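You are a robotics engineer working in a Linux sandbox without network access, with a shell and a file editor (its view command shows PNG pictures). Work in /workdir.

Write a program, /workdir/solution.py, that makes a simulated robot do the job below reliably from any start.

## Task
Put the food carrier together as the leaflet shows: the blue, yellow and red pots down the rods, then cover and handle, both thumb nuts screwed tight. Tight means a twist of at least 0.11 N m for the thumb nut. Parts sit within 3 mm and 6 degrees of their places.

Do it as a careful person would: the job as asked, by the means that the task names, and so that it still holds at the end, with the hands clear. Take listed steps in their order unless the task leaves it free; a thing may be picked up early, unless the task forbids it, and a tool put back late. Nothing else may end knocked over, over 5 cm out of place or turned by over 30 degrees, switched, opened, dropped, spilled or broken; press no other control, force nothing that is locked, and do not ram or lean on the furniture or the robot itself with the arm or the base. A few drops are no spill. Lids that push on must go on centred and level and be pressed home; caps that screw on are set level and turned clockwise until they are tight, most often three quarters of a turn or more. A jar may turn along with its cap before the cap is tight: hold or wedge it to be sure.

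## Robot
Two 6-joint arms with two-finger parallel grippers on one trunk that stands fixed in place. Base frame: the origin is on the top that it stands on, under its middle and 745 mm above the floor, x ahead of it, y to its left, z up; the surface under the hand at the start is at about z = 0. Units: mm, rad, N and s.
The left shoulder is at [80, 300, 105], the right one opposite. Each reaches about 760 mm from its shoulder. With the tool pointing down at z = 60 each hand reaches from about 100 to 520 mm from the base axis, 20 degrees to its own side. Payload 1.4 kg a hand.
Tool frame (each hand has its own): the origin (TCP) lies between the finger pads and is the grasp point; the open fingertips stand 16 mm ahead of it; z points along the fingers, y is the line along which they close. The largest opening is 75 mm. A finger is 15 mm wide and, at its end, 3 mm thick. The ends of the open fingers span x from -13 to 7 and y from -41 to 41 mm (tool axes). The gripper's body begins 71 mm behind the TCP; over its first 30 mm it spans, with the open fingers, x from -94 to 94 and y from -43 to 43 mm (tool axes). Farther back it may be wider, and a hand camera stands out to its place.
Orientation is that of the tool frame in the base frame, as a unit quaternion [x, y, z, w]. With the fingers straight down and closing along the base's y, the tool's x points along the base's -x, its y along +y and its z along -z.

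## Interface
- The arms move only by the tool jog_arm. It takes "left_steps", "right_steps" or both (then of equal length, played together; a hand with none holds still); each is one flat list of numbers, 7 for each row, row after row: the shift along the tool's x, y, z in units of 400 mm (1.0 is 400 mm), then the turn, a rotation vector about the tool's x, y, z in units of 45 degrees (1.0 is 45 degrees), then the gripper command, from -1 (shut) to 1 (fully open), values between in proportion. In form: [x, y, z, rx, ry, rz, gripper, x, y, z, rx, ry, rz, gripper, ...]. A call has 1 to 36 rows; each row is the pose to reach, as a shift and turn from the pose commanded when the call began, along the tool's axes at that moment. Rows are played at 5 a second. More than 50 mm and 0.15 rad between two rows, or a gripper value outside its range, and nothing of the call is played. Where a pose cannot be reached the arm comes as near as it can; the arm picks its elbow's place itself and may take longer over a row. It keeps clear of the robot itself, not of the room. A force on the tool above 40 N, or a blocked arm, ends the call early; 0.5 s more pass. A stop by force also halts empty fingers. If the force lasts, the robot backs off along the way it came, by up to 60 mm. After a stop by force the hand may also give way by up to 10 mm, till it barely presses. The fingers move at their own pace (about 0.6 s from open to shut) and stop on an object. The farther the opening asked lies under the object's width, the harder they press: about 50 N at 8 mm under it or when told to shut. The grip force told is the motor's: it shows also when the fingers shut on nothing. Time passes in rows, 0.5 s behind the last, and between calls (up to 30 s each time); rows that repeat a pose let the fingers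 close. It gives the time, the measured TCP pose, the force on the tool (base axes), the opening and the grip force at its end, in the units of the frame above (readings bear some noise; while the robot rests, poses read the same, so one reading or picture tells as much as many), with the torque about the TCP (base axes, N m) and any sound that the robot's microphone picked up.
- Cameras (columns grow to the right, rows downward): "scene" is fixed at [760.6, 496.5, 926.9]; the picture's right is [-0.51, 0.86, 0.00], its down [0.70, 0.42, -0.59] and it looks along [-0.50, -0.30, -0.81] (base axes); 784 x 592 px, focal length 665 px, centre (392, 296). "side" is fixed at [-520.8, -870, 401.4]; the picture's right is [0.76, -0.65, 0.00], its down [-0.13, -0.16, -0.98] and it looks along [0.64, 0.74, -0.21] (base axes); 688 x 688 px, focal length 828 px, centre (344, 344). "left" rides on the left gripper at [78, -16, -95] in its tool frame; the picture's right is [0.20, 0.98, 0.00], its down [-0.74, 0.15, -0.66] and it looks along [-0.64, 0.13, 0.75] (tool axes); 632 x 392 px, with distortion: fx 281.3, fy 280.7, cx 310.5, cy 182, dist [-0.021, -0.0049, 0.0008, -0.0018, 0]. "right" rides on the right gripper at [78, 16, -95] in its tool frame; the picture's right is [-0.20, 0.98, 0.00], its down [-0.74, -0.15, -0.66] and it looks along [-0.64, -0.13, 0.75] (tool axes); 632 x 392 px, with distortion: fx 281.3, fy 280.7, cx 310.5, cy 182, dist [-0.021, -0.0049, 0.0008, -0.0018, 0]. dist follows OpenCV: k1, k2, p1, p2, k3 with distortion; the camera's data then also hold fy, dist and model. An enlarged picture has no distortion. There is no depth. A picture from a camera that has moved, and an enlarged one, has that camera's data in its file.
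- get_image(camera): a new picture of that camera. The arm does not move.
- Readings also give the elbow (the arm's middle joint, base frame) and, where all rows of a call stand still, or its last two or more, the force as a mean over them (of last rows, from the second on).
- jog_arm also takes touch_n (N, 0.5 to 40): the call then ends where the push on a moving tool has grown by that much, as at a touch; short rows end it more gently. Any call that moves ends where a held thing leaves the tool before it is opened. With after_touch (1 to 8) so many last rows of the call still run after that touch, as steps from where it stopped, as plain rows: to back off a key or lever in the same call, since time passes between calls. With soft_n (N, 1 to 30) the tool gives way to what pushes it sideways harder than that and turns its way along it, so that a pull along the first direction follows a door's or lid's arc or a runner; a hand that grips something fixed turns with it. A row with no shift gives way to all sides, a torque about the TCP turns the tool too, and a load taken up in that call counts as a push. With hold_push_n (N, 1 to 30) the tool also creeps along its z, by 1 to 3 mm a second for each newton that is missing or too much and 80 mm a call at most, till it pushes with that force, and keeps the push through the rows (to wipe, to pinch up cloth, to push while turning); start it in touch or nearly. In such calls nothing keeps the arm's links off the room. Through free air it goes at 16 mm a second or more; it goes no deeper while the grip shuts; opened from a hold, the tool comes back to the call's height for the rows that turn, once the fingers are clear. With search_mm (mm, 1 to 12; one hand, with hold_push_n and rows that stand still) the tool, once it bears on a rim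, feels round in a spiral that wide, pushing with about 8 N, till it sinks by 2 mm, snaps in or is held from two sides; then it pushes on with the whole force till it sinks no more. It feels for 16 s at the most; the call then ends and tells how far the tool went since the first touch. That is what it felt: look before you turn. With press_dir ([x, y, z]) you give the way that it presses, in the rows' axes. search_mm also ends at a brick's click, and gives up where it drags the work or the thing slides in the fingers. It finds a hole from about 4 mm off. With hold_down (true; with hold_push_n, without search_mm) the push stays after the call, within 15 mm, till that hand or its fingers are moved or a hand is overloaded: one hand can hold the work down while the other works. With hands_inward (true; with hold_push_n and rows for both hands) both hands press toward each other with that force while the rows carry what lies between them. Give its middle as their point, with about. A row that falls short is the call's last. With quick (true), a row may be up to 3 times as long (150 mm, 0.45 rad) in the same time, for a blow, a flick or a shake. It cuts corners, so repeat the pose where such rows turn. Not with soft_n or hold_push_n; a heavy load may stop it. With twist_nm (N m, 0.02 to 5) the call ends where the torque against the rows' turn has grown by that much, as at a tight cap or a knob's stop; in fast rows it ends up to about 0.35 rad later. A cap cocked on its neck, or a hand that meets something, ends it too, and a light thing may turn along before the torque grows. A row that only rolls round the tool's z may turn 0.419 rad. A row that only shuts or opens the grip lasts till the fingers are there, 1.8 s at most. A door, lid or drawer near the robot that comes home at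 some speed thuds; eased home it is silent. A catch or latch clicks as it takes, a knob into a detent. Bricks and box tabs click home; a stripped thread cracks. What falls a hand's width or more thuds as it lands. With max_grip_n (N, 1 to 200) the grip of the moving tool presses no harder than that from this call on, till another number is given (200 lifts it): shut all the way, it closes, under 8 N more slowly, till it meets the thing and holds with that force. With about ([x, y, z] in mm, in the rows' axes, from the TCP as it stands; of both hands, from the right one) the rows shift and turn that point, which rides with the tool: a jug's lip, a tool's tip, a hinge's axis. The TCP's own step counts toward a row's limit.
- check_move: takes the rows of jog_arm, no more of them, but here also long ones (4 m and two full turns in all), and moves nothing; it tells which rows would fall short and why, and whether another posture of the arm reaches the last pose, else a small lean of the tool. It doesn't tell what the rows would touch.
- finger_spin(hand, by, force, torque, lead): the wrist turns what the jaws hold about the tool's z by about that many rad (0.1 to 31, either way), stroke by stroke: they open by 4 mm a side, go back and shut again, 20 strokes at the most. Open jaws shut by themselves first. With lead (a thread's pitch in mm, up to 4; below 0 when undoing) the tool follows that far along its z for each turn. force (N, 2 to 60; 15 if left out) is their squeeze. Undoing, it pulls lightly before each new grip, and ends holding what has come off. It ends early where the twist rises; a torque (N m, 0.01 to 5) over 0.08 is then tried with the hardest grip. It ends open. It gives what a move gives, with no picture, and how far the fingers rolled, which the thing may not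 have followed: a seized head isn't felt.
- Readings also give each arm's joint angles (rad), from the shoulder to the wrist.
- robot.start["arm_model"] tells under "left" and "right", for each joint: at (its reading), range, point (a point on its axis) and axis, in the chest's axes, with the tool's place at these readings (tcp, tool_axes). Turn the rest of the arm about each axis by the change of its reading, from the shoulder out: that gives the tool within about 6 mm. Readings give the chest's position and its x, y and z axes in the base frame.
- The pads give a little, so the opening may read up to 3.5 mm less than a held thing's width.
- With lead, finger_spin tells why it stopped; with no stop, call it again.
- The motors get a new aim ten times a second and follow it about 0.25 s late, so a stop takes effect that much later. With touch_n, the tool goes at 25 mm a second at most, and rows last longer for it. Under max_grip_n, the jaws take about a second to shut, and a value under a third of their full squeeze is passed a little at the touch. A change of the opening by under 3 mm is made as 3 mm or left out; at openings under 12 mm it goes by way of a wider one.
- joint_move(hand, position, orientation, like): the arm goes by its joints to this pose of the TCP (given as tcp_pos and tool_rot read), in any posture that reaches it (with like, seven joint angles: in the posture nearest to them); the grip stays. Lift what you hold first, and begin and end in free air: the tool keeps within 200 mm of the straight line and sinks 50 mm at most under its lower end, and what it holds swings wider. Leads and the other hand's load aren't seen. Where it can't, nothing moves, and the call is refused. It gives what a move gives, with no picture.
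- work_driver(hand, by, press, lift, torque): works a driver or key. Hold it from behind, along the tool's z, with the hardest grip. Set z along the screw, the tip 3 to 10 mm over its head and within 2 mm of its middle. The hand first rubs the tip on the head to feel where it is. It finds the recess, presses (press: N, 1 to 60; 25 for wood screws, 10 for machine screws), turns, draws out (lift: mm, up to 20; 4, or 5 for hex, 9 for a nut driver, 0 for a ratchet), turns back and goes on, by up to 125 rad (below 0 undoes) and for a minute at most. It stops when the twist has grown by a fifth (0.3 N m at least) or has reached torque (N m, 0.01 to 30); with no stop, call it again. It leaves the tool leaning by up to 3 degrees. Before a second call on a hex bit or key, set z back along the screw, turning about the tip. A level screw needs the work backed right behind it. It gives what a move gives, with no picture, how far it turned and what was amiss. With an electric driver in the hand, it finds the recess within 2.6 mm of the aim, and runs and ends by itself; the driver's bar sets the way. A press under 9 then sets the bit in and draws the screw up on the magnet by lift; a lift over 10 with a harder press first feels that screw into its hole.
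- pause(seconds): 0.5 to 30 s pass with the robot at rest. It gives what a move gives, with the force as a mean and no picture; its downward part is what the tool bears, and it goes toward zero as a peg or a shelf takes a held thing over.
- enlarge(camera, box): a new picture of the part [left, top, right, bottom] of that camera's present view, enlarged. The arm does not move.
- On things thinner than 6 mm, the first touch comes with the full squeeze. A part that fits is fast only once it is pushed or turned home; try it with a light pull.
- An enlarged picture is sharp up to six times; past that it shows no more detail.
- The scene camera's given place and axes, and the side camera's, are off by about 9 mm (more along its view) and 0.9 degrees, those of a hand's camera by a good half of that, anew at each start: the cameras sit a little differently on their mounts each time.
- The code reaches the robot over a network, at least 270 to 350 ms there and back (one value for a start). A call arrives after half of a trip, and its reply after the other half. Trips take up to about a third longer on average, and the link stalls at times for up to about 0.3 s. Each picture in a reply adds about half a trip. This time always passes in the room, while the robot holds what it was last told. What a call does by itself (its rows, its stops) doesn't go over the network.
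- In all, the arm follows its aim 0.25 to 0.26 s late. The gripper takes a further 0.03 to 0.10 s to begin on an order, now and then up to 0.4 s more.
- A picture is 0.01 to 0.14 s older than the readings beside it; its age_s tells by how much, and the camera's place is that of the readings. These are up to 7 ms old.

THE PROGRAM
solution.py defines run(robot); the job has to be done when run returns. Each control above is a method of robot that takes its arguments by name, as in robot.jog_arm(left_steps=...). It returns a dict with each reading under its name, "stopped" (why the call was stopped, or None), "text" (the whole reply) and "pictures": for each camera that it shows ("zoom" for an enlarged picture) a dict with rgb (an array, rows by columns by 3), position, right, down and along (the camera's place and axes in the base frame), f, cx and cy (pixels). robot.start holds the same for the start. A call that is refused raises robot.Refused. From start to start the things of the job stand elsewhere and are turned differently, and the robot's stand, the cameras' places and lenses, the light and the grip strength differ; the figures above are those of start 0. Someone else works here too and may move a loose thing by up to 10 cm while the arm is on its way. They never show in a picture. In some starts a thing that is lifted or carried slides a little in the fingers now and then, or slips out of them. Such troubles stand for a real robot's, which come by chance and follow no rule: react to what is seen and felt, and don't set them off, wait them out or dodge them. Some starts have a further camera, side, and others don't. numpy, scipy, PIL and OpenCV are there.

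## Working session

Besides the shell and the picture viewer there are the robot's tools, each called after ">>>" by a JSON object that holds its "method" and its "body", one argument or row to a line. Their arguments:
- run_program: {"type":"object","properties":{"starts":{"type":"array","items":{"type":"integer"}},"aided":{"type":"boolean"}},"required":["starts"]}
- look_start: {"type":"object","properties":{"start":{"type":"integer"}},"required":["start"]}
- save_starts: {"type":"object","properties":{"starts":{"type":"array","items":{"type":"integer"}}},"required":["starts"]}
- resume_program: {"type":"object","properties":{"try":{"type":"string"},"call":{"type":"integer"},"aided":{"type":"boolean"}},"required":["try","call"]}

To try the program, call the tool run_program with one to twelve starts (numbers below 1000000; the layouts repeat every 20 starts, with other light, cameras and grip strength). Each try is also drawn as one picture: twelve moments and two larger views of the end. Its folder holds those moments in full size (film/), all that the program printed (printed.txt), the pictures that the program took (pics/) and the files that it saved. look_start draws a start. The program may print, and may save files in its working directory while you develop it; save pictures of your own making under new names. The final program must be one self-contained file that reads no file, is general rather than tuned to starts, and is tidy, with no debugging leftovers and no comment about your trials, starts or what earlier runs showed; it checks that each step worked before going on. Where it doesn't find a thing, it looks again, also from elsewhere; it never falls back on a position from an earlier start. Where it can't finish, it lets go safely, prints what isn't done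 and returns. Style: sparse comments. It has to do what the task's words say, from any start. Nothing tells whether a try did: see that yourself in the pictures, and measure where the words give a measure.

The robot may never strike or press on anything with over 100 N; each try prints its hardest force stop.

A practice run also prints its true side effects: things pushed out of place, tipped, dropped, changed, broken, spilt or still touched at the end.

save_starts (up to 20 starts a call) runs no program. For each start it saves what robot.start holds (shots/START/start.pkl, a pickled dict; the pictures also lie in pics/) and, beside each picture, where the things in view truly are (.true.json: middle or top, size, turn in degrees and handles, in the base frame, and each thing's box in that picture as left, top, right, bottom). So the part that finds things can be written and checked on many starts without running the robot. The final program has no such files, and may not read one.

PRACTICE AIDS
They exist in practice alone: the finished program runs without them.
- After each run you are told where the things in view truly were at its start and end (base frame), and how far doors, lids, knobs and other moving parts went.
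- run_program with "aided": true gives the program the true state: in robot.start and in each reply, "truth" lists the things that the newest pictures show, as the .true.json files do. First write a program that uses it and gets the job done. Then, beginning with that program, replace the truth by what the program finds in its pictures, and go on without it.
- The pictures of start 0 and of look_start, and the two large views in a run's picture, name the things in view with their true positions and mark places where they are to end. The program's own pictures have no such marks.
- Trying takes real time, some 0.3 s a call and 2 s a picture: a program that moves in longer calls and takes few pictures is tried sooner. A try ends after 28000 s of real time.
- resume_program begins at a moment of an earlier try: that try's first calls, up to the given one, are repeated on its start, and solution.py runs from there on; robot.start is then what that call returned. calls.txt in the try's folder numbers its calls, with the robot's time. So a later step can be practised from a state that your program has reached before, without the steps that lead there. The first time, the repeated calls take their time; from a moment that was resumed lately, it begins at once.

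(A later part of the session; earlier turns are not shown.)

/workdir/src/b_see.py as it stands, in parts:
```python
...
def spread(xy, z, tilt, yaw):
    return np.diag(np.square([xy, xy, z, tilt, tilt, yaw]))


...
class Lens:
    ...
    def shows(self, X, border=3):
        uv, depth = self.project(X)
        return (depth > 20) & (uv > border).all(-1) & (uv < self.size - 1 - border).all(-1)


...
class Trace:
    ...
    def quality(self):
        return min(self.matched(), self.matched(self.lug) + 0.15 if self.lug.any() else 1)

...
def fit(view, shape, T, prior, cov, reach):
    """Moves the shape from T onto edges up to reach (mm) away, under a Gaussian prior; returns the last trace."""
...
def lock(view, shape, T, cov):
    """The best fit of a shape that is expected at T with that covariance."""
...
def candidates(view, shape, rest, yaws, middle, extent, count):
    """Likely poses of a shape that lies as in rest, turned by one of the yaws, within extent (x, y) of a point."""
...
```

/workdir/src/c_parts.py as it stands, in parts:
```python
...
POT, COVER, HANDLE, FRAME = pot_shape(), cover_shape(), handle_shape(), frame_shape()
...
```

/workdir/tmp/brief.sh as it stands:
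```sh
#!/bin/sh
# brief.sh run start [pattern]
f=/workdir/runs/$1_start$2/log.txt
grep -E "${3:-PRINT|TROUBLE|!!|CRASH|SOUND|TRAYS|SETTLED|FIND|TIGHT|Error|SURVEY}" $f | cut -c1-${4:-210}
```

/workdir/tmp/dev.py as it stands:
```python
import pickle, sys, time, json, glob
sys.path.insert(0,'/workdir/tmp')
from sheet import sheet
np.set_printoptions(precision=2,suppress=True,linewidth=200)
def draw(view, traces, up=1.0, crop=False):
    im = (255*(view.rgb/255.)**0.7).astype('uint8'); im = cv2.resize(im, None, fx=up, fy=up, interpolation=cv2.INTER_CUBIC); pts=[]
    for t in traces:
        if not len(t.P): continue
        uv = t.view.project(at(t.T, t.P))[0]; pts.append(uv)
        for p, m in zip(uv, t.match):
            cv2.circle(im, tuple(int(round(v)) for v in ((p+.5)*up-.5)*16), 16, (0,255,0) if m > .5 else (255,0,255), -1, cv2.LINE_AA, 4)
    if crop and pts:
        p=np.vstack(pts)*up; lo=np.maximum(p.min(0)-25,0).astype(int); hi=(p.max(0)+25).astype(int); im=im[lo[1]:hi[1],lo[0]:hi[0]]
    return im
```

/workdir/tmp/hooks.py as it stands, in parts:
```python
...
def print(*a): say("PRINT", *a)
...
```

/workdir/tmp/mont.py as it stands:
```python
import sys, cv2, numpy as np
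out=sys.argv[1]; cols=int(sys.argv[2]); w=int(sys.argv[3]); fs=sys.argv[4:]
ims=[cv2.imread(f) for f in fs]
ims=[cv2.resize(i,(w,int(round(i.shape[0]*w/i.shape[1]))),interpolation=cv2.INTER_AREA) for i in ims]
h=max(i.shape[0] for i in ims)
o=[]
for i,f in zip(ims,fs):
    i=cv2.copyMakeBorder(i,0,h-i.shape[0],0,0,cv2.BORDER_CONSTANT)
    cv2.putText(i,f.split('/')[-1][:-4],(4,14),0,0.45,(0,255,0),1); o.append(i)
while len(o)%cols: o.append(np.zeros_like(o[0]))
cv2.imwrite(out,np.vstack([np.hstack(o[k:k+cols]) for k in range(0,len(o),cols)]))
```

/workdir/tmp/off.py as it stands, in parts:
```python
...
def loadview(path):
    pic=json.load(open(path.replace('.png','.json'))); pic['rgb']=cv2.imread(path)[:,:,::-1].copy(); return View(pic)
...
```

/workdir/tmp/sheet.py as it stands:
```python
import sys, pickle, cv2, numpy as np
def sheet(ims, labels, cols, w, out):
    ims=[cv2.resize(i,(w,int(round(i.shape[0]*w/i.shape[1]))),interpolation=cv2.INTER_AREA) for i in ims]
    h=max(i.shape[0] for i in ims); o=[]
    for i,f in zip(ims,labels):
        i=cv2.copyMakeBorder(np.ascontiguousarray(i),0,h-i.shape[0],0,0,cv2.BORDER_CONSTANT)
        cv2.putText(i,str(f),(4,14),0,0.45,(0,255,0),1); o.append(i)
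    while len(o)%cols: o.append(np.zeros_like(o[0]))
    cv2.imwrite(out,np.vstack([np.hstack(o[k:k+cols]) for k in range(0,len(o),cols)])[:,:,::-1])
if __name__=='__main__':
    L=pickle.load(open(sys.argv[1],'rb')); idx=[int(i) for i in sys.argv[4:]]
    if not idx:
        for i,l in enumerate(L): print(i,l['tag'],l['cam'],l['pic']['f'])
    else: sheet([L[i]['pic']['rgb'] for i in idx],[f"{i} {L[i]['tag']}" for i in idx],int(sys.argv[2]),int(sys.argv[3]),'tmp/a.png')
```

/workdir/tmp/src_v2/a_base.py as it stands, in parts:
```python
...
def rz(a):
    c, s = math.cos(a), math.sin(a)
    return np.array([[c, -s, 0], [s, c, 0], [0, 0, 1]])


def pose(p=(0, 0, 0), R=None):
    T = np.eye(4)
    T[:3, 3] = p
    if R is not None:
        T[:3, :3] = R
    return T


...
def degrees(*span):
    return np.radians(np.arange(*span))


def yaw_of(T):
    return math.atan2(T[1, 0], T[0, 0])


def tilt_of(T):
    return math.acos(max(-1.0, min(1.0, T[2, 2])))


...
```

>>> {"method": "run_program", "body": {
  "starts": [3,4,5,6,7,8,9,10,11,12],
  "aided": true
}}

```text
start 3: the program ran to its end; ended at 942 s after 516 calls; force stops 0; side effects: none; picture: runs/028_start3/film.png
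truly, at the start (base frame, mm): carrier frame middle [400.0, 175.0, 76.0], turned 80.0 degrees; blue enamel pot middle [320.0, -133.0, 27.0], turned 0.0 degrees; yellow enamel pot middle [320.0, 537.0, 27.0], turned 0.0 degrees; red enamel pot middle [320.0, 387.0, 27.0], turned 0.0 degrees; enamel cover middle [320.0, -283.0, 20.0], turned 0.0 degrees; carrying handle middle [455.0, 462.0, 32.0], turned -90.0 degrees; thumb nut middle [452.0, -148.0, 13.0], turned -90.0 degrees; thumb nut middle [452.0, -228.0, 13.0], turned -90.0 degrees; cover tray middle [355.0, -208.0, 6.0], turned -90.0 degrees; pot tray middle [355.0, 462.0, 6.0], turned -90.0 degrees; grooved pillar middle [296.0, -313.0, -110.0], turned -90.0 degrees; food carrier leaflet middle [605.0, 127.0, 133.0], turned -90.0 degrees; grooved pillar middle [232.0, -313.0, -110.0], turned -90.0 degrees; linen tray middle [505.0, -203.0, -157.0], turned -90.0 degrees; grooved pillar middle [168.0, -313.0, -110.0], turned -90.0 degrees; pane tray middle [200.0, -203.0, -149.0], turned -90.0 degrees
truly, at the end (base frame, mm): carrier frame middle [400.0, 175.0, 76.0], turned 80.0 degrees; blue enamel pot middle [400.0, 175.0, 28.0], turned 80.0 degrees; yellow enamel pot middle [401.0, 174.0, 68.0], turned -100.0 degrees; red enamel pot middle [401.0, 174.0, 108.0], turned -100.0 degrees; enamel cover middle [400.0, 174.0, 138.0], turned 80.0 degrees; carrying handle middle [399.0, 175.0, 164.0], turned -100.0 degrees; thumb nut middle [412.0, 246.0, 155.0], turned -99.0 degrees; thumb nut middle [387.0, 104.0, 155.0], turned 80.0 degrees; pot tray middle [355.0, 462.0, 6.0], turned -90.0 degrees; cover tray middle [355.0, -208.0, 6.0], turned -90.0 degrees; grooved pillar middle [296.0, -313.0,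 -110.0], turned -90.0 degrees; grooved pillar middle [232.0, -313.0, -110.0], turned -90.0 degrees; grooved pillar middle [168.0, -313.0, -110.0], turned -90.0 degrees; balcony door left sash middle [289.0, 741.0, 362.0], slid to 0.0 (shut 0.0, open 600.0); grooved pillar middle [104.0, -313.0, -110.0], turned -90.0 degrees; food carrier leaflet middle [605.0, 127.0, 133.0], turned -90.0 degrees
truly, parts that move: balcony door left sash slides from 0 (shut) to 600 (open) mm: 0 at the start, 0 to 0 on the way, 0 at the end

start 4: the program ran to its end; ended at 653 s after 382 calls; force stops 0; side effects: none; picture: runs/028_start4/film.png
truly, at the start (base frame, mm): carrier frame middle [394.0, 165.0, 76.0], turned -116.0 degrees; blue enamel pot middle [318.0, -89.0, 27.0], turned -1.0 degrees; yellow enamel pot middle [320.0, 587.0, 27.0], turned 0.0 degrees; red enamel pot middle [320.0, 437.0, 27.0], turned 0.0 degrees; enamel cover middle [317.0, -239.0, 20.0], turned -1.0 degrees; carrying handle middle [455.0, 512.0, 32.0], turned -90.0 degrees; thumb nut middle [450.0, -105.0, 13.0], turned -91.0 degrees; thumb nut middle [449.0, -185.0, 13.0], turned -91.0 degrees; cover tray middle [353.0, -164.0, 6.0], turned -91.0 degrees; pot tray middle [355.0, 512.0, 6.0], turned -90.0 degrees; grooved pillar middle [296.0, -263.0, -110.0], turned -90.0 degrees; grooved pillar middle [232.0, -263.0, -110.0], turned -90.0 degrees; folded teal t-shirt middle [506.0, -148.0, -127.0], turned -89.0 degrees; folded teal t-shirt middle [505.0, -156.0, -148.0], turned -91.0 degrees; grooved pillar middle [168.0, -263.0, -110.0], turned -90.0 degrees; linen tray middle [505.0, -153.0, -157.0], turned -90.0 degrees
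truly, at the end (base frame, mm): carrier frame middle [394.0, 165.0, 76.0], turned -116.0 degrees; blue enamel pot middle [394.0, 165.0, 28.0], turned 64.0 degrees; yellow enamel pot middle [394.0, 164.0, 68.0], turned -116.0 degrees; red enamel pot middle [394.0, 165.0, 108.0], turned 63.0 degrees; enamel cover middle [394.0, 165.0, 138.0], turned 64.0 degrees; carrying handle middle [394.0, 165.0, 164.0], turned -116.0 degrees; thumb nut middle [362.0, 100.0, 155.0], turned 2.0 degrees; thumb nut middle [425.0, 230.0, 155.0], turned -102.0 degrees; pot tray middle [355.0, 512.0, 6.0], turned -90.0 degrees; cover tray middle [353.0, -164.0, 6.0], turned -91.0 degrees; grooved pillar middle [296.0, -263.0, -110.0], turned -90.0 degrees; grooved pillar middle [232.0, -263.0, -110.0], turned -90.0 degrees; grooved pillar middle [168.0, -263.0, -110.0], turned -90.0 degrees; food carrier leaflet middle [607.0, 172.0, 133.0], turned -89.0 degrees; grooved pillar middle [104.0, -263.0, -110.0], turned -90.0 degrees; balcony door left sash middle [289.0, 791.0, 362.0], slid to 0.0 (shut 0.0, open 600.0)
truly, parts that move: balcony door left sash slides from 0 (shut) to 600 (open) mm: 0 at the start, 0 to 0 on the way, 0 at the end

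start 5: the program ran to its end; ended at 749 s after 486 calls; force stops 0; side effects: none; picture: runs/028_start5/film.png
truly, at the start (base frame, mm): carrier frame middle [385.0, 116.0, 76.0], turned 9.0 degrees; blue enamel pot middle [320.0, -133.0, 27.0], turned 0.0 degrees; yellow enamel pot middle [310.0, 545.0, 27.0], turned -2.0 degrees; red enamel pot middle [279.0, 397.0, 27.0], turned -173.0 degrees; enamel cover middle [320.0, -283.0, 20.0], turned 0.0 degrees; carrying handle middle [442.0, 465.0, 32.0], turned -92.0 degrees; thumb nut middle [452.0, -148.0, 13.0], turned -90.0 degrees; thumb nut middle [452.0, -228.0, 13.0], turned -90.0 degrees; cover tray middle [355.0, -208.0, 6.0], turned -90.0 degrees; pot tray middle [342.0, 469.0, 6.0], turned -92.0 degrees; grooved pillar middle [296.0, -313.0, -110.0], turned -90.0 degrees; food carrier leaflet middle [605.0, 127.0, 133.0], turned -90.0 degrees; linen tray middle [505.0, -203.0, -157.0], turned -90.0 degrees; pane tray middle [200.0, -203.0, -149.0], turned -90.0 degrees
truly, at the end (base frame, mm): carrier frame middle [385.0, 116.0, 76.0], turned 10.0 degrees; blue enamel pot middle [385.0, 115.0, 28.0], turned 9.0 degrees; yellow enamel pot middle [386.0, 116.0, 68.0], turned 9.0 degrees; red enamel pot middle [386.0, 116.0, 108.0], turned -171.0 degrees; enamel cover middle [384.0, 117.0, 138.0], turned 10.0 degrees; carrying handle middle [384.0, 116.0, 164.0], turned -170.0 degrees; thumb nut middle [456.0, 128.0, 155.0], turned -124.0 degrees; thumb nut middle [314.0, 104.0, 155.0], turned -38.0 degrees; pot tray middle [342.0, 469.0, 6.0], turned -92.0 degrees; cover tray middle [355.0, -208.0, 6.0], turned -90.0 degrees; grooved pillar middle [296.0, -313.0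, -110.0], turned -90.0 degrees; balcony door left sash middle [289.0, 741.0, 362.0], slid to 0.0 (shut 0.0, open 600.0); food carrier leaflet middle [605.0, 127.0, 133.0], turned -90.0 degrees
truly, parts that move: balcony door left sash slides from 0 (shut) to 600 (open) mm: 0 at the start, 0 to 0 on the way, 0 at the end

start 6: the program ran to its end; ended at 706 s after 423 calls; force stops 0; side effects: none; picture: runs/028_start6/film.png
truly, at the start (base frame, mm): carrier frame middle [367.0, 98.0, 76.0], turned 98.0 degrees; blue enamel pot middle [316.0, -105.0, 27.0], turned 0.0 degrees; yellow enamel pot middle [310.0, 547.0, 27.0], turned -2.0 degrees; red enamel pot middle [303.0, 397.0, 27.0], turned -2.0 degrees; enamel cover middle [316.0, -255.0, 20.0], turned 0.0 degrees; carrying handle middle [441.0, 467.0, 32.0], turned -92.0 degrees; thumb nut middle [448.0, -119.0, 13.0], turned -90.0 degrees; thumb nut middle [448.0, -199.0, 13.0], turned -90.0 degrees; cover tray middle [351.0, -180.0, 6.0], turned -90.0 degrees; pot tray middle [341.0, 471.0, 6.0], turned -92.0 degrees; grooved pillar middle [296.0, -313.0, -110.0], turned -90.0 degrees; grooved pillar middle [232.0, -313.0, -110.0], turned -90.0 degrees; folded teal t-shirt middle [506.0, -198.0, -127.0], turned -89.0 degrees; food carrier leaflet middle [610.0, 95.0, 133.0], turned -90.0 degrees; folded teal t-shirt middle [505.0, -206.0, -148.0], turned -91.0 degrees; linen tray middle [505.0, -203.0, -157.0], turned -90.0 degrees
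truly, at the end (base frame, mm): carrier frame middle [368.0, 98.0, 76.0], turned 98.0 degrees; blue enamel pot middle [367.0, 99.0, 28.0], turned 98.0 degrees; yellow enamel pot middle [369.0, 97.0, 68.0], turned -82.0 degrees; red enamel pot middle [368.0, 97.0, 108.0], turned -82.0 degrees; enamel cover middle [368.0, 98.0, 138.0], turned 98.0 degrees; carrying handle middle [369.0, 97.0, 164.0], turned 98.0 degrees; thumb nut middle [378.0, 27.0, 155.0], turned 38.0 degrees; thumb nut middle [357.0, 169.0, 155.0], turned 92.0 degrees; pot tray middle [342.0, 471.0, 6.0], turned -92.0 degrees; cover tray middle [351.0, -180.0, 6.0], turned -90.0 degrees; grooved pillar middle [296.0, -313.0, -110.0], turned -90.0 degrees; grooved pillar middle [232.0, -313.0, -110.0], turned -90.0 degrees; grooved pillar middle [168.0, -313.0, -110.0], turned -90.0 degrees; balcony door left sash middle [289.0, 741.0, 362.0], slid to 0.0 (shut 0.0, open 600.0); grooved pillar middle [104.0, -313.0, -110.0], turned -90.0 degrees; green glass pane middle [140.0, -218.0, -113.0], turned -90.0 degrees
truly, parts that move: balcony door left sash slides from 0 (shut) to 600 (open) mm: 0 at the start, 0 to 0 on the way, 0 at the end

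start 7: the program ran to its end; ended at 691 s after 420 calls; force stops 0; side effects: none; picture: runs/028_start7/film.png
truly, at the start (base frame, mm): carrier frame middle [376.0, 119.0, 76.0], turned -85.0 degrees; blue enamel pot middle [320.0, -133.0, 27.0], turned 0.0 degrees; yellow enamel pot middle [307.0, 571.0, 27.0], turned -1.0 degrees; red enamel pot middle [263.0, 413.0, 27.0], turned 171.0 degrees; enamel cover middle [320.0, -283.0, 20.0], turned 0.0 degrees; carrying handle middle [442.0, 495.0, 32.0], turned -91.0 degrees; thumb nut middle [452.0, -148.0, 13.0], turned -90.0 degrees; thumb nut middle [452.0, -228.0, 13.0], turned -90.0 degrees; cover tray middle [355.0, -208.0, 6.0], turned -90.0 degrees; pot tray middle [342.0, 496.0, 6.0], turned -91.0 degrees; grooved pillar middle [296.0, -313.0, -110.0], turned -90.0 degrees; food carrier leaflet middle [609.0, 135.0, 133.0], turned -90.0 degrees; grooved pillar middle [232.0, -313.0, -110.0], turned -90.0 degrees; folded teal t-shirt middle [506.0, -198.0, -127.0], turned -89.0 degrees; folded teal t-shirt middle [505.0, -206.0, -148.0], turned -91.0 degrees; linen tray middle [505.0, -203.0, -157.0], turned -90.0 degrees
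truly, at the end (base frame, mm): carrier frame middle [376.0, 120.0, 76.0], turned -85.0 degrees; blue enamel pot middle [376.0, 120.0, 28.0], turned 95.0 degrees; yellow enamel pot middle [376.0, 119.0, 68.0], turned -85.0 degrees; red enamel pot middle [375.0, 120.0, 108.0], turned 95.0 degrees; enamel cover middle [375.0, 119.0, 138.0], turned 95.0 degrees; carrying handle middle [377.0, 120.0, 164.0], turned 95.0 degrees; thumb nut middle [382.0, 48.0, 155.0], turned 20.0 degrees; thumb nut middle [370.0, 191.0, 155.0], turned 100.0 degrees; pot tray middle [342.0, 496.0, 6.0], turned -91.0 degrees; cover tray middle [355.0, -208.0, 6.0], turned -90.0 degrees; grooved pillar middle [296.0, -313.0, -110.0], turned -90.0 degrees; grooved pillar middle [232.0, -313.0, -110.0], turned -90.0 degrees; grooved pillar middle [168.0, -313.0, -110.0], turned -90.0 degrees; balcony door left sash middle [289.0, 741.0, 362.0], slid to 0.0 (shut 0.0, open 600.0); grooved pillar middle [104.0, -313.0, -110.0], turned -90.0 degrees; food carrier leaflet middle [609.0, 135.0, 133.0], turned -90.0 degrees
truly, parts that move: balcony door left sash slides from 0 (shut) to 600 (open) mm: 0 at the start, 0 to 0 on the way, 0 at the end

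start 8: the program ran to its end; ended at 679 s after 390 calls; force stops 0; side effects: none; picture: runs/028_start8/film.png
truly, at the start (base frame, mm): carrier frame middle [375.0, 75.0, 76.0], turned -88.0 degrees; blue enamel pot middle [320.0, -133.0, 27.0], turned 0.0 degrees; yellow enamel pot middle [320.0, 537.0, 27.0], turned 0.0 degrees; red enamel pot middle [320.0, 387.0, 27.0], turned 0.0 degrees; enamel cover middle [320.0, -283.0, 20.0], turned 0.0 degrees; carrying handle middle [455.0, 462.0, 32.0], turned -90.0 degrees; thumb nut middle [452.0, -148.0, 13.0], turned -90.0 degrees; thumb nut middle [452.0, -228.0, 13.0], turned -90.0 degrees; cover tray middle [355.0, -208.0, 6.0], turned -90.0 degrees; pot tray middle [355.0, 462.0, 6.0], turned -90.0 degrees; food carrier leaflet middle [605.0, 127.0, 133.0], turned -90.0 degrees; linen tray middle [505.0, -203.0, -157.0], turned -90.0 degrees
truly, at the end (base frame, mm): carrier frame middle [375.0, 75.0, 76.0], turned -87.0 degrees; blue enamel pot middle [375.0, 76.0, 28.0], turned 93.0 degrees; yellow enamel pot middle [373.0, 75.0, 68.0], turned -87.0 degrees; red enamel pot middle [374.0, 76.0, 108.0], turned -87.0 degrees; enamel cover middle [375.0, 76.0, 138.0], turned 93.0 degrees; carrying handle middle [374.0, 76.0, 164.0], turned 93.0 degrees; thumb nut middle [371.0, 147.0, 155.0], turned -117.0 degrees; thumb nut middle [378.0, 4.0, 155.0], turned 49.0 degrees; pot tray middle [355.0, 462.0, 6.0], turned -90.0 degrees; cover tray middle [355.0, -208.0, 6.0], turned -90.0 degrees; balcony door left sash middle [289.0, 741.0, 362.0], slid to 0.0 (shut 0.0, open 600.0); food carrier leaflet middle [605.0, 127.0, 133.0], turned -90.0 degrees
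truly, parts that move: balcony door left sash slides from 0 (shut) to 600 (open) mm: 0 at the start, 0 to 0 on the way, 0 at the end

start 9: the program ran to its end; ended at 657 s after 387 calls; force stops 0; side effects: none; picture: runs/028_start9/film.png
truly, at the start (base frame, mm): carrier frame middle [391.0, 64.0, 76.0], turned 125.0 degrees; blue enamel pot middle [320.0, -183.0, 27.0], turned 0.0 degrees; yellow enamel pot middle [320.0, 487.0, 27.0], turned 0.0 degrees; red enamel pot middle [305.0, 322.0, 27.0], turned 166.0 degrees; enamel cover middle [320.0, -333.0, 20.0], turned 0.0 degrees; carrying handle middle [455.0, 412.0, 32.0], turned -90.0 degrees; thumb nut middle [452.0, -198.0, 13.0], turned -90.0 degrees; thumb nut middle [452.0, -278.0, 13.0], turned -90.0 degrees; cover tray middle [355.0, -258.0, 6.0], turned -90.0 degrees; pot tray middle [355.0, 412.0, 6.0], turned -90.0 degrees; food carrier leaflet middle [605.0, 77.0, 133.0], turned -90.0 degrees
truly, at the end (base frame, mm): carrier frame middle [391.0, 64.0, 76.0], turned 126.0 degrees; blue enamel pot middle [392.0, 63.0, 28.0], turned -55.0 degrees; yellow enamel pot middle [390.0, 64.0, 68.0], turned -54.0 degrees; red enamel pot middle [392.0, 63.0, 108.0], turned 126.0 degrees; enamel cover middle [391.0, 64.0, 138.0], turned 126.0 degrees; carrying handle middle [391.0, 65.0, 164.0], turned 125.0 degrees; thumb nut middle [433.0, 6.0, 155.0], turned 25.0 degrees; thumb nut middle [349.0, 123.0, 155.0], turned -9.0 degrees; pot tray middle [355.0, 412.0, 6.0], turned -90.0 degrees; cover tray middle [355.0, -258.0, 6.0], turned -90.0 degrees; balcony door left sash middle [289.0, 691.0, 362.0], slid to 0.0 (shut 0.0, open 600.0)
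truly, parts that move: balcony door left sash slides from 0 (shut) to 600 (open) mm: 0 at the start, 0 to 0 on the way, 0 at the end

start 10: the program ran to its end; ended at 128 s after 45 calls; force stops 0; side effects: none; picture: runs/028_start10/film.png
truly, at the start (base frame, mm): carrier frame middle [390.0, 73.0, 76.0], turned -19.0 degrees; blue enamel pot middle [320.0, -133.0, 27.0], turned 0.0 degrees; yellow enamel pot middle [320.0, 537.0, 27.0], turned 0.0 degrees; red enamel pot middle [301.0, 380.0, 27.0], turned 13.0 degrees; enamel cover middle [320.0, -283.0, 20.0], turned 0.0 degrees; carrying handle middle [455.0, 462.0, 32.0], turned -90.0 degrees; thumb nut middle [452.0, -148.0, 13.0], turned -90.0 degrees; thumb nut middle [452.0, -228.0, 13.0], turned -90.0 degrees; cover tray middle [355.0, -208.0, 6.0], turned -90.0 degrees; pot tray middle [355.0, 462.0, 6.0], turned -90.0 degrees; grooved pillar middle [296.0, -313.0, -110.0], turned -90.0 degrees; food carrier leaflet middle [605.0, 127.0, 133.0], turned -90.0 degrees; grooved pillar middle [232.0, -313.0, -110.0], turned -90.0 degrees; linen tray middle [505.0, -203.0, -157.0], turned -90.0 degrees; pane tray middle [200.0, -203.0, -149.0], turned -90.0 degrees
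truly, at the end (base frame, mm): carrier frame middle [390.0, 73.0, 76.0], turned -19.0 degrees; blue enamel pot middle [320.0, -133.0, 27.0], turned 0.0 degrees; yellow enamel pot middle [320.0, 537.0, 27.0], turned 0.0 degrees; red enamel pot middle [301.0, 380.0, 27.0], turned 13.0 degrees; enamel cover middle [320.0, -283.0, 20.0], turned 0.0 degrees; carrying handle middle [455.0, 462.0, 32.0], turned -90.0 degrees; thumb nut middle [452.0, -148.0, 13.0], turned -90.0 degrees; thumb nut middle [452.0, -228.0, 13.0], turned -90.0 degrees; pot tray middle [355.0, 462.0, 6.0], turned -90.0 degrees; cover tray middle [355.0, -208.0, 6.0], turned -90.0 degrees; grooved pillar middle [296.0, -313.0, -110.0], turned -90.0 degrees; grooved pillar middle [232.0, -313.0, -110.0], turned -90.0 degrees; balcony door left sash middle [289.0, 741.0, 362.0], slid to 0.0 (shut 0.0, open 600.0); food carrier leaflet middle [605.0, 127.0, 133.0], turned -90.0 degrees
truly, parts that move: balcony door left sash slides from 0 (shut) to 600 (open) mm: 0 at the start, 0 to 0 on the way, 0 at the end

start 11: the program ran to its end; ended at 789 s after 503 calls; force stops 0; side effects: none; picture: runs/028_start11/film.png
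truly, at the start (base frame, mm): carrier frame middle [396.0, 168.0, 76.0], turned 112.0 degrees; blue enamel pot middle [320.0, -133.0, 27.0], turned 0.0 degrees; yellow enamel pot middle [320.0, 537.0, 27.0], turned 0.0 degrees; red enamel pot middle [320.0, 387.0, 27.0], turned 0.0 degrees; enamel cover middle [320.0, -283.0, 20.0], turned 0.0 degrees; carrying handle middle [455.0, 462.0, 32.0], turned -90.0 degrees; thumb nut middle [452.0, -148.0, 13.0], turned -90.0 degrees; thumb nut middle [452.0, -228.0, 13.0], turned -90.0 degrees; cover tray middle [355.0, -208.0, 6.0], turned -90.0 degrees; pot tray middle [355.0, 462.0, 6.0], turned -90.0 degrees; grooved pillar middle [296.0, -313.0, -110.0], turned -90.0 degrees; food carrier leaflet middle [608.0, 133.0, 133.0], turned -89.0 degrees; grooved pillar middle [232.0, -313.0, -110.0], turned -90.0 degrees; folded teal t-shirt middle [506.0, -198.0, -127.0], turned -89.0 degrees; folded teal t-shirt middle [505.0, -206.0, -148.0], turned -91.0 degrees; linen tray middle [505.0, -203.0, -157.0], turned -90.0 degrees
truly, at the end (base frame, mm): carrier frame middle [396.0, 168.0, 76.0], turned 112.0 degrees; blue enamel pot middle [397.0, 167.0, 28.0], turned -68.0 degrees; yellow enamel pot middle [397.0, 167.0, 68.0], turned -68.0 degrees; red enamel pot middle [397.0, 167.0, 108.0], turned -68.0 degrees; enamel cover middle [396.0, 167.0, 138.0], turned 112.0 degrees; carrying handle middle [397.0, 167.0, 164.0], turned 112.0 degrees; thumb nut middle [422.0, 101.0, 155.0], turned 22.0 degrees; thumb nut middle [369.0, 235.0, 155.0], turned 76.0 degrees; pot tray middle [355.0, 462.0, 6.0], turned -90.0 degrees; cover tray middle [355.0, -208.0, 6.0], turned -90.0 degrees; grooved pillar middle [296.0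, -313.0, -110.0], turned -90.0 degrees; grooved pillar middle [232.0, -313.0, -110.0], turned -90.0 degrees; grooved pillar middle [168.0, -313.0, -110.0], turned -90.0 degrees; balcony door left sash middle [289.0, 741.0, 362.0], slid to 0.0 (shut 0.0, open 600.0); grooved pillar middle [104.0, -313.0, -110.0], turned -90.0 degrees; green glass pane middle [140.0, -218.0, -113.0], turned -90.0 degrees
truly, parts that move: balcony door left sash slides from 0 (shut) to 600 (open) mm: 0 at the start, 0 to 0 on the way, 0 at the end

start 12: the program ran to its end; ended at 682 s after 408 calls; force stops 0; side effects: none; picture: runs/028_start12/film.png
truly, at the start (base frame, mm): carrier frame middle [377.0, 164.0, 76.0], turned -96.0 degrees; blue enamel pot middle [320.0, -133.0, 27.0], turned 0.0 degrees; yellow enamel pot middle [320.0, 537.0, 27.0], turned 0.0 degrees; red enamel pot middle [320.0, 387.0, 27.0], turned 0.0 degrees; enamel cover middle [320.0, -283.0, 20.0], turned 0.0 degrees; carrying handle middle [455.0, 462.0, 32.0], turned -90.0 degrees; thumb nut middle [452.0, -148.0, 13.0], turned -90.0 degrees; thumb nut middle [452.0, -228.0, 13.0], turned -90.0 degrees; cover tray middle [355.0, -208.0, 6.0], turned -90.0 degrees; pot tray middle [355.0, 462.0, 6.0], turned -90.0 degrees; grooved pillar middle [296.0, -313.0, -110.0], turned -90.0 degrees; food carrier leaflet middle [607.0, 132.0, 133.0], turned -90.0 degrees; grooved pillar middle [232.0, -313.0, -110.0], turned -90.0 degrees; folded teal t-shirt middle [506.0, -198.0, -127.0], turned -89.0 degrees; folded teal t-shirt middle [505.0, -206.0, -148.0], turned -91.0 degrees; linen tray middle [505.0, -203.0, -157.0], turned -90.0 degrees
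truly, at the end (base frame, mm): carrier frame middle [377.0, 165.0, 76.0], turned -96.0 degrees; blue enamel pot middle [378.0, 166.0, 28.0], turned 84.0 degrees; yellow enamel pot middle [378.0, 164.0, 68.0], turned -96.0 degrees; red enamel pot middle [377.0, 165.0, 108.0], turned -95.0 degrees; enamel cover middle [377.0, 164.0, 138.0], turned 84.0 degrees; carrying handle middle [377.0, 165.0, 164.0], turned -96.0 degrees; thumb nut middle [370.0, 93.0, 155.0], turned -111.0 degrees; thumb nut middle [384.0, 237.0, 155.0], turned 96.0 degrees; pot tray middle [355.0, 462.0, 6.0], turned -90.0 degrees; cover tray middle [355.0, -208.0, 6.0], turned -90.0 degrees; grooved pillar middle [296.0, -313.0, -110.0], turned -90.0 degrees; grooved pillar middle [232.0, -313.0, -110.0], turned -90.0 degrees; grooved pillar middle [168.0, -313.0, -110.0], turned -90.0 degrees; balcony door left sash middle [289.0, 741.0, 362.0], slid to 0.0 (shut 0.0, open 600.0); food carrier leaflet middle [607.0, 132.0, 133.0], turned -90.0 degrees
truly, parts that move: balcony door left sash slides from 0 (shut) to 600 (open) mm: 0 at the start, 0 to 0 on the way, 0 at the end
```

```bash
cd /workdir; for s in 3 4 5 6 7 8 9 10 11 12; do echo "== $s"; tmp/brief.sh 028 $s "PRINT|CRASH|SOUND|FIND|Error|found|False|!!.*reach" 170 | tail -n +9 | head -12; done
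```

```text
== 3
  182 c89 PRINT yellow pot: the left arm was stopped in row 9 (left hand): the held thing left the tool; the commanded pose is now the measured one
  191 c95 found yellow pot (329.9 534.4 4.6 yaw -0.4 tilt 0.0) 0.67 TRUE [324.0, 533.0, 27.0] yaw 0.0 tilt 0 err [ 5.9  1.4 -0.9]
  440 c249 PRINT cover: it is no longer where it was
  698 c404 PRINT second thumb nut: the right arm was stopped in row 6 (right hand): the held thing left the tool; the commanded pose is now the measured one
  715 c413 found second thumb nut (466.3 -106.0 21.7 yaw 180.0 tilt 178.3) 0.00 TRUE [463.0, -106.0, 13.0] yaw 82.0 tilt 180 err [3.5 0.  0.7]
  856 c473 found second thumb nut (267.0 -0.9 18.8 yaw 179.4 tilt 167.6) 0.00 TRUE [264.0, 1.0, 12.0] yaw 163.0 tilt 90 err [ 4.  -0.5 -1. ]
  929 c514 PRINT The food carrier is put together and both thumb nuts are tight.
== 4
  640 c380 PRINT The food carrier is put together and both thumb nuts are tight.
== 5
  737 c484 PRINT The food carrier is put together and both thumb nuts are tight.
== 6
  694 c421 PRINT The food carrier is put together and both thumb nuts are tight.
== 7
  679 c418 PRINT The food carrier is put together and both thumb nuts are tight.
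== 8
  318 c176 PRINT cover: it is no longer where it was
  666 c388 PRINT The food carrier is put together and both thumb nuts are tight.
== 9
  644 c385 PRINT The food carrier is put together and both thumb nuts are tight.
== 10
== 11
  314 c199 found cover (294.9 -192.4 5.0 yaw -0.5 tilt 0.0) 0.00 TRUE [296.0, -189.0, 20.0] yaw 0.0 tilt 0 err [-1.1 -3.4 -0.5]
  779 c501 PRINT The food carrier is put together and both thumb nuts are tight.
== 12
  670 c406 PRINT The food carrier is put together and both thumb nuts are tight.
```

```bash
cd /workdir && cut -c1-170 runs/028_start10/log.txt | head -48; rm -f tmp/a.png; python3 tmp/mont.py tmp/a.png 2 784 runs/028_start10/pics/000_scene.png $(ls runs/028_start10/pics/*zoom.png | head -1)
```

```text
    5 c2 SURVEY ['frame', 'pot', 'pot', 'pot', 'cover', 'handle', 'first thumb nut', 'second thumb nut']
   12 c5   matches frame [360.   0.] (240, 750) [('0.78', 0, (413, 77))] 0.9s
   12 c5   matches pot [360.   0.] (240, 750) [('0.77', 0, (325, 383)), ('0.75', 0, (342, 540)), ('0.75', 0, (341, -127)), ('0.61', 0, (363, -264))] 1.6s
   12 c5   matches cover [360.   0.] (240, 750) [('0.80', 0, (345, -275))] 2.6s
   12 c5   matches handle [360.   0.] (240, 750) [('0.69', 0, (474, 467))] 0.9s
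   12 c5   matches second thumb nut [360.   0.] (240, 750) [('0.75', 0, (456, -232))] 0.2s
   12 c6   matches cover [ 359. -267.] (35, 35) [('0.84', 0, (338, -278))] 0.2s
   12 c6   see cover scene #0 q 0.84 s 2.0 sh 1.00 lug 0.80/62 d [-21.5 -11.5 -20.6] 0.8 (334.8 -280.8 4.8 yaw -0.0 tilt 0.0)
   12 c7   matches frame [405.  75.] (35, 35) [('0.76', 0, (404, 74))] 0.2s
   12 c7   see frame scene #1 q 0.76 s 1.0 sh 1.00 d [-0.2  0.2 -0.2] 0.9 (401.8 74.3 -0.0 yaw 160.9 tilt 0.0)
   12 c8   matches pot [313. 381.] (35, 35) [('0.83', 0, (312, 381))] 0.2s
   12 c8   see pot scene #2 q 0.83 s 0.4 sh 1.00 lug 0.81/61 d [0.2 0.  0.2] 1.7 (311.9 381.3 5.0 yaw 13.3 tilt 0.0)
   12 c9   matches first thumb nut [ 463. -227.] (35, 35) [('0.82', 0, (475, -219))] 0.1s
   12 c9   see first thumb nut scene #3 q 0.82 s 2.4 sh 1.00 d [11.8  7.3 13.9] 2.7 (463.5 -226.0 5.1 yaw -0.0 tilt 0.0)
   12 c10   matches pot [331. 538.] (35, 35) [('0.82', 0, (329, 538))] 0.2s
   12 c10   see pot scene #4 q 0.82 s 0.4 sh 1.00 lug 0.82/61 d [-1.3  0.7 -0.9] 0.1 (330.0 538.5 4.9 yaw 0.1 tilt 0.0)
   12 c11   matches pot [ 331. -131.] (35, 35) [('0.82', 0, (330, -131))] 0.2s
   12 c11   see pot scene #5 q 0.82 s 0.2 sh 1.00 lug 0.80/61 d [-0.3 -0.2 -0.3] 0.1 (330.8 -131.4 5.0 yaw 0.0 tilt 0.0)
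   12 c12   matches handle [465. 464.] (35, 35) [('0.64', 0, (466, 462))] 0.2s
   27 c14   matches handle [360. 150.] (150, 150) [] 0.4s
   27 c14   matches second thumb nut [360. 150.] (150, 150) [] 0.1s
   30 c16   matches handle [400 100] (150, 150) [] 0.4s
   30 c16   matches second thumb nut [400 100] (150, 150) [] 0.2s
   34 c18   matches handle [400 300] (150, 150) [] 0.4s
   34 c18   matches second thumb nut [400 300] (150, 150) [] 0.2s
   39 c20   matches handle [200 100] (150, 150) [] 0.4s
   39 c20   matches second thumb nut [200 100] (150, 150) [] 0.2s
   52 c23   matches handle [ 400 -100] (150, 150) [] 0.4s
   52 c23   matches second thumb nut [ 400 -100] (150, 150) [('0.80', 0, (448, -150)), ('0.78', 0, (444, -230))] 0.2s
   52 c24   matches second thumb nut [ 441. -157.] (35, 35) [('0.80', 0, (443, -154))] 0.1s
   52 c24   see second thumb nut right #6 q 0.80 s 1.8 sh 1.00 d [ 2.3  3.1 -6.4] 3.9 (460.8 -148.9 5.0 yaw -0.0 tilt 0.0)
   60 c26   matches handle [ 200 -100] (150, 150) [] 0.4s
   70 c29   matches handle [400 500] (150, 150) [] 0.4s
   78 c31   matches handle [200 500] (150, 150) [] 0.4s
   88 c34   matches handle [ 400 -300] (150, 150) [] 0.3s
   97 c37   matches handle [400 700] (150, 150) [] 0.4s
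  102 c39   matches handle [200 700] (150, 150) [] 0.4s
  112 c42   matches handle [ 400 -500] (150, 150) [] 0.4s
  121 c44   matches handle [ 200 -500] (150, 150) [] 0.4s
  121 c44 PRINT Not done: cannot find the handle. Not on the rods: pot, pot, pot, cover, handle, first thumb nut, second thumb nut. The nuts may not be tight.
```

View /workdir/tmp/a.png

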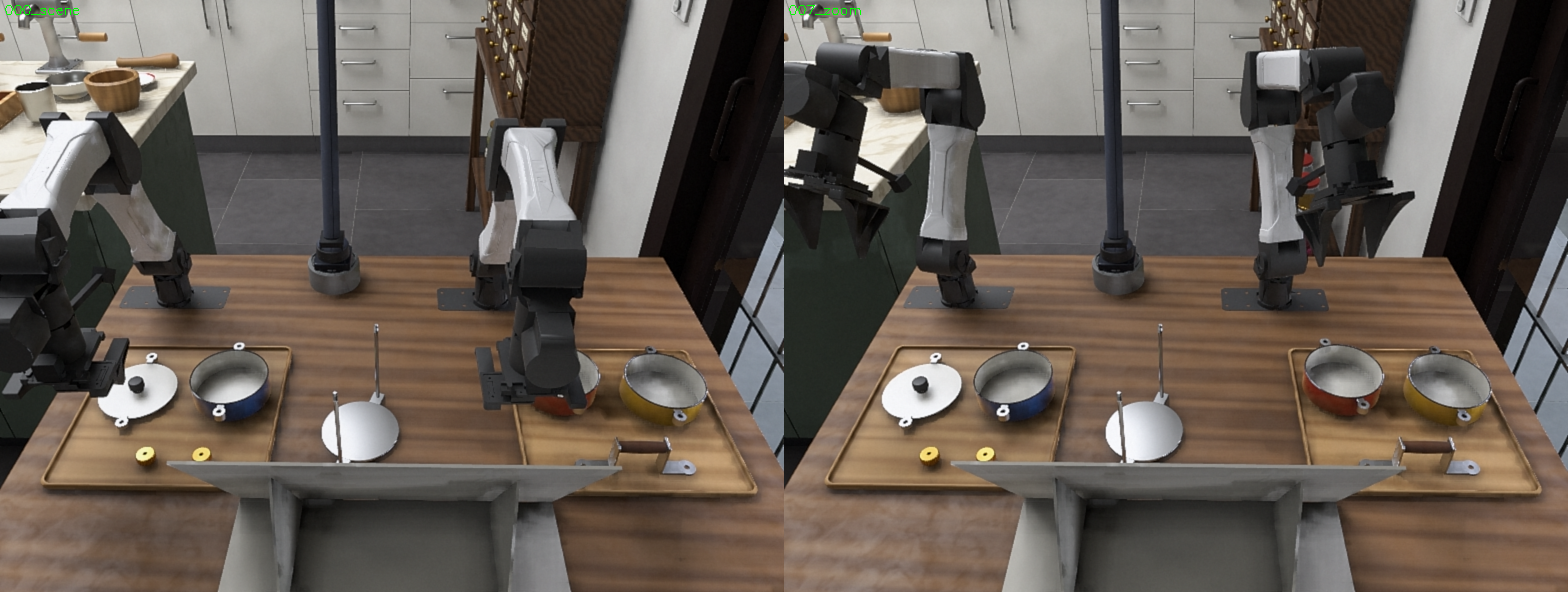

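```bash
cd /workdir && cat > tmp/t4.py <<'E'
exec(open('/workdir/tmp/off.py').read())
files=sorted(glob.glob('/workdir/runs/028_start10/pics/*zoom.png')); ims=[]
for f in files:
    v=loadview(f)
    if v.T[2,3]>600 or not v.shows(np.array([[455,462,30.]]),40)[0]: continue
    cands=candidates(v,HANDLE,*HANDLE.rests[0],np.r_[400,500,5],(150,150),8)
    ts=[fit(v,HANDLE,T,T,spread(60,10,.04,.55),4.0) for T in cands]
    print(f[-12:],v.T[:3,3],[(tuple(T[:2,3].astype(int).tolist()),round(math.degrees(yaw_of(T))),round(t.quality(),2),round(t.share,2)) for T,t in zip(cands,ts)])
    T=pose([455,462,5],rz(math.pi/2)); t=lock(v,HANDLE,T,spread(15,10,.04,.05)); print('  lock',t.quality(),t.T[:3,3],math.degrees(tilt_of(t.T)))
    ims.append(cv2.resize(draw(v,[t],2,False),(632,392)))
cv2.imwrite('/workdir/tmp/a.png',np.hstack(ims[:3])[:,:,::-1])
E
python3 tmp/t4.py; grep -n "def draw" -A12 tmp/dev.py | head -20
```

```text
018_zoom.png [151.4 155.8 267.8] [((472, 450), 90, 0.7, np.float64(1.0)), ((301, 450), 55, 0.34, np.float64(0.98)), ((531, 401), 45, 0.27, np.float64(1.0)), ((484, 645), 60, 0.52, np.float64(0.85)), ((489, 449), 75, 0.45, np.float64(1.0)), ((452, 608), 55, 0.33, np.float64(0.94)), ((513, 538), 55, 0.36, np.float64(1.0)), ((516, 440), 55, 0.43, np.float64(1.0))]
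  lock 0.6960085560566608 [469.88 449.35   7.6 ] 1.889519623640037
020_zoom.png [190.8 138.  246.5] [((476, 456), 90, 0.69, np.float64(0.96)), ((513, 449), 60, 0.41, np.float64(1.0)), ((518, 543), 50, 0.4, np.float64(0.99)), ((518, 527), 65, 0.32, np.float64(1.0)), ((513, 589), 60, 0.51, np.float64(0.32)), ((460, 501), 60, 0.45, np.float64(0.77)), ((465, 515), 50, 0.49, np.float64(0.73)), ((504, 572), 60, 0.43, np.float64(0.6))]
  lock 0.7007226965153908 [471.51 452.47   8.47] 2.276639219150585
023_zoom.png [152.6 256.8 245.3] [((489, 467), 90, 0.66, np.float64(1.0)), ((540, 445), 45, 0.4, np.float64(1.0)), ((540, 550), 45, 0.32, np.float64(1.0)), ((345, 647), 40, 0.35, np.float64(0.99)), ((437, 547), 55, 0.43, np.float64(1.0)), ((506, 462), 75, 0.45, np.float64(1.0)), ((354, 493), 40, 0.32, np.float64(1.0)), ((359, 626), 20, 0.3, np.float64(1.0))]
  lock 0.6611119282533531 [471.47 458.88  17.56] 1.1674761808227365
025_zoom.png [  8.8 162.6 255. ] [((318, 418), 40, 0.34, np.float64(1.0)), ((516, 648), 45, 0.51, np.float64(1.0)), ((332, 428), 40, 0.44, np.float64(1.0)), ((435, 354), 45, 0.2, np.float64(1.0)), ((533, 648), 30, 0.44, np.float64(1.0)), ((469, 592), 50, 0.4, np.float64(1.0)), ((530, 452), 45, 0.13, np.float64(1.0)), ((464, 383), 45, 0.16, np.float64(1.0))]
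  lock 0.5094671349477645 [451.92 498.12   0.86] 2.11249102215594
031_zoom.png [ 316.3 -284.5  280.8] [((369, 417), 80, 0.44, np.float64(1.0)), ((371, 434), 80, 0.44, np.float64(1.0)), ((367, 400), 80, 0.52, np.float64(1.0)), ((459, 439), 95, 0.35, np.float64(1.0)), ((445, 442), 85, 0.36, np.float64(1.0)), ((408, 457), 75, 0.35, np.float64(1.0)), ((393, 413), 85, 0.5, np.float64(1.0)), ((421, 408), 80, 0.43, np.float64(1.0))]
  lock 0.4676821109876532 [445.06 447.73 -21.14] 1.9359435572793633
035_zoom.png [ -11.7 -198.3  236. ] [((496, 560), 55, 0.7, np.float64(1.0)), ((315, 511), 60, 0.34, np.float64(1.0)), ((459, 506), 55, 0.58, np.float64(1.0)), ((548, 565), 55, 0.47, np.float64(1.0)), ((511, 511), 55, 0.48, np.float64(1.0)), ((328, 537), 60, 0.39, np.float64(1.0)), ((499, 352), 55, 0.49, np.float64(1.0)), ((476, 415), 60, 0.52, np.float64(1.0))]
  lock 0.625418856694803 [457.51 440.02   4.18] 2.664694740779225
039_zoom.png [164.7 452.9 270. ] [((491, 486), 85, 0.57, np.float64(1.0)), ((479, 488), 75, 0.42, np.float64(1.0)), ((349, 611), 30, 0.37, np.float64(1.0)), ((504, 393), 175, 0.38, np.float64(1.0)), ((361, 476), 20, 0.31, np.float64(1.0)), ((271, 437), 80, 0.31, np.float64(1.0)), ((328, 516), 125, 0.34, np.float64(1.0)), ((457, 501), 80, 0.45, np.float64(1.0))]
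  lock 0.6139680865810355 [471.16 474.24  21.1 ] 1.5577521156884453
5:def draw(view, traces, up=1.0, crop=False):
6-    im = (255*(view.rgb/255.)**0.7).astype('uint8'); im = cv2.resize(im, None, fx=up, fy=up, interpolation=cv2.INTER_CUBIC); pts=[]
7-    for t in traces:
8-        if not len(t.P): continue
9-        uv = t.view.project(at(t.T, t.P))[0]; pts.append(uv)
10-        for p, m in zip(uv, t.match):
11-            cv2.circle(im, tuple(int(round(v)) for v in ((p+.5)*up-.5)*16), 16, (0,255,0) if m > .5 else (255,0,255), -1, cv2.LINE_AA, 4)
12-    if crop and pts:
13-        p=np.vstack(pts)*up; lo=np.maximum(p.min(0)-25,0).astype(int); hi=(p.max(0)+25).astype(int); im=im[lo[1]:hi[1],lo[0]:hi[0]]
14-    return im
```

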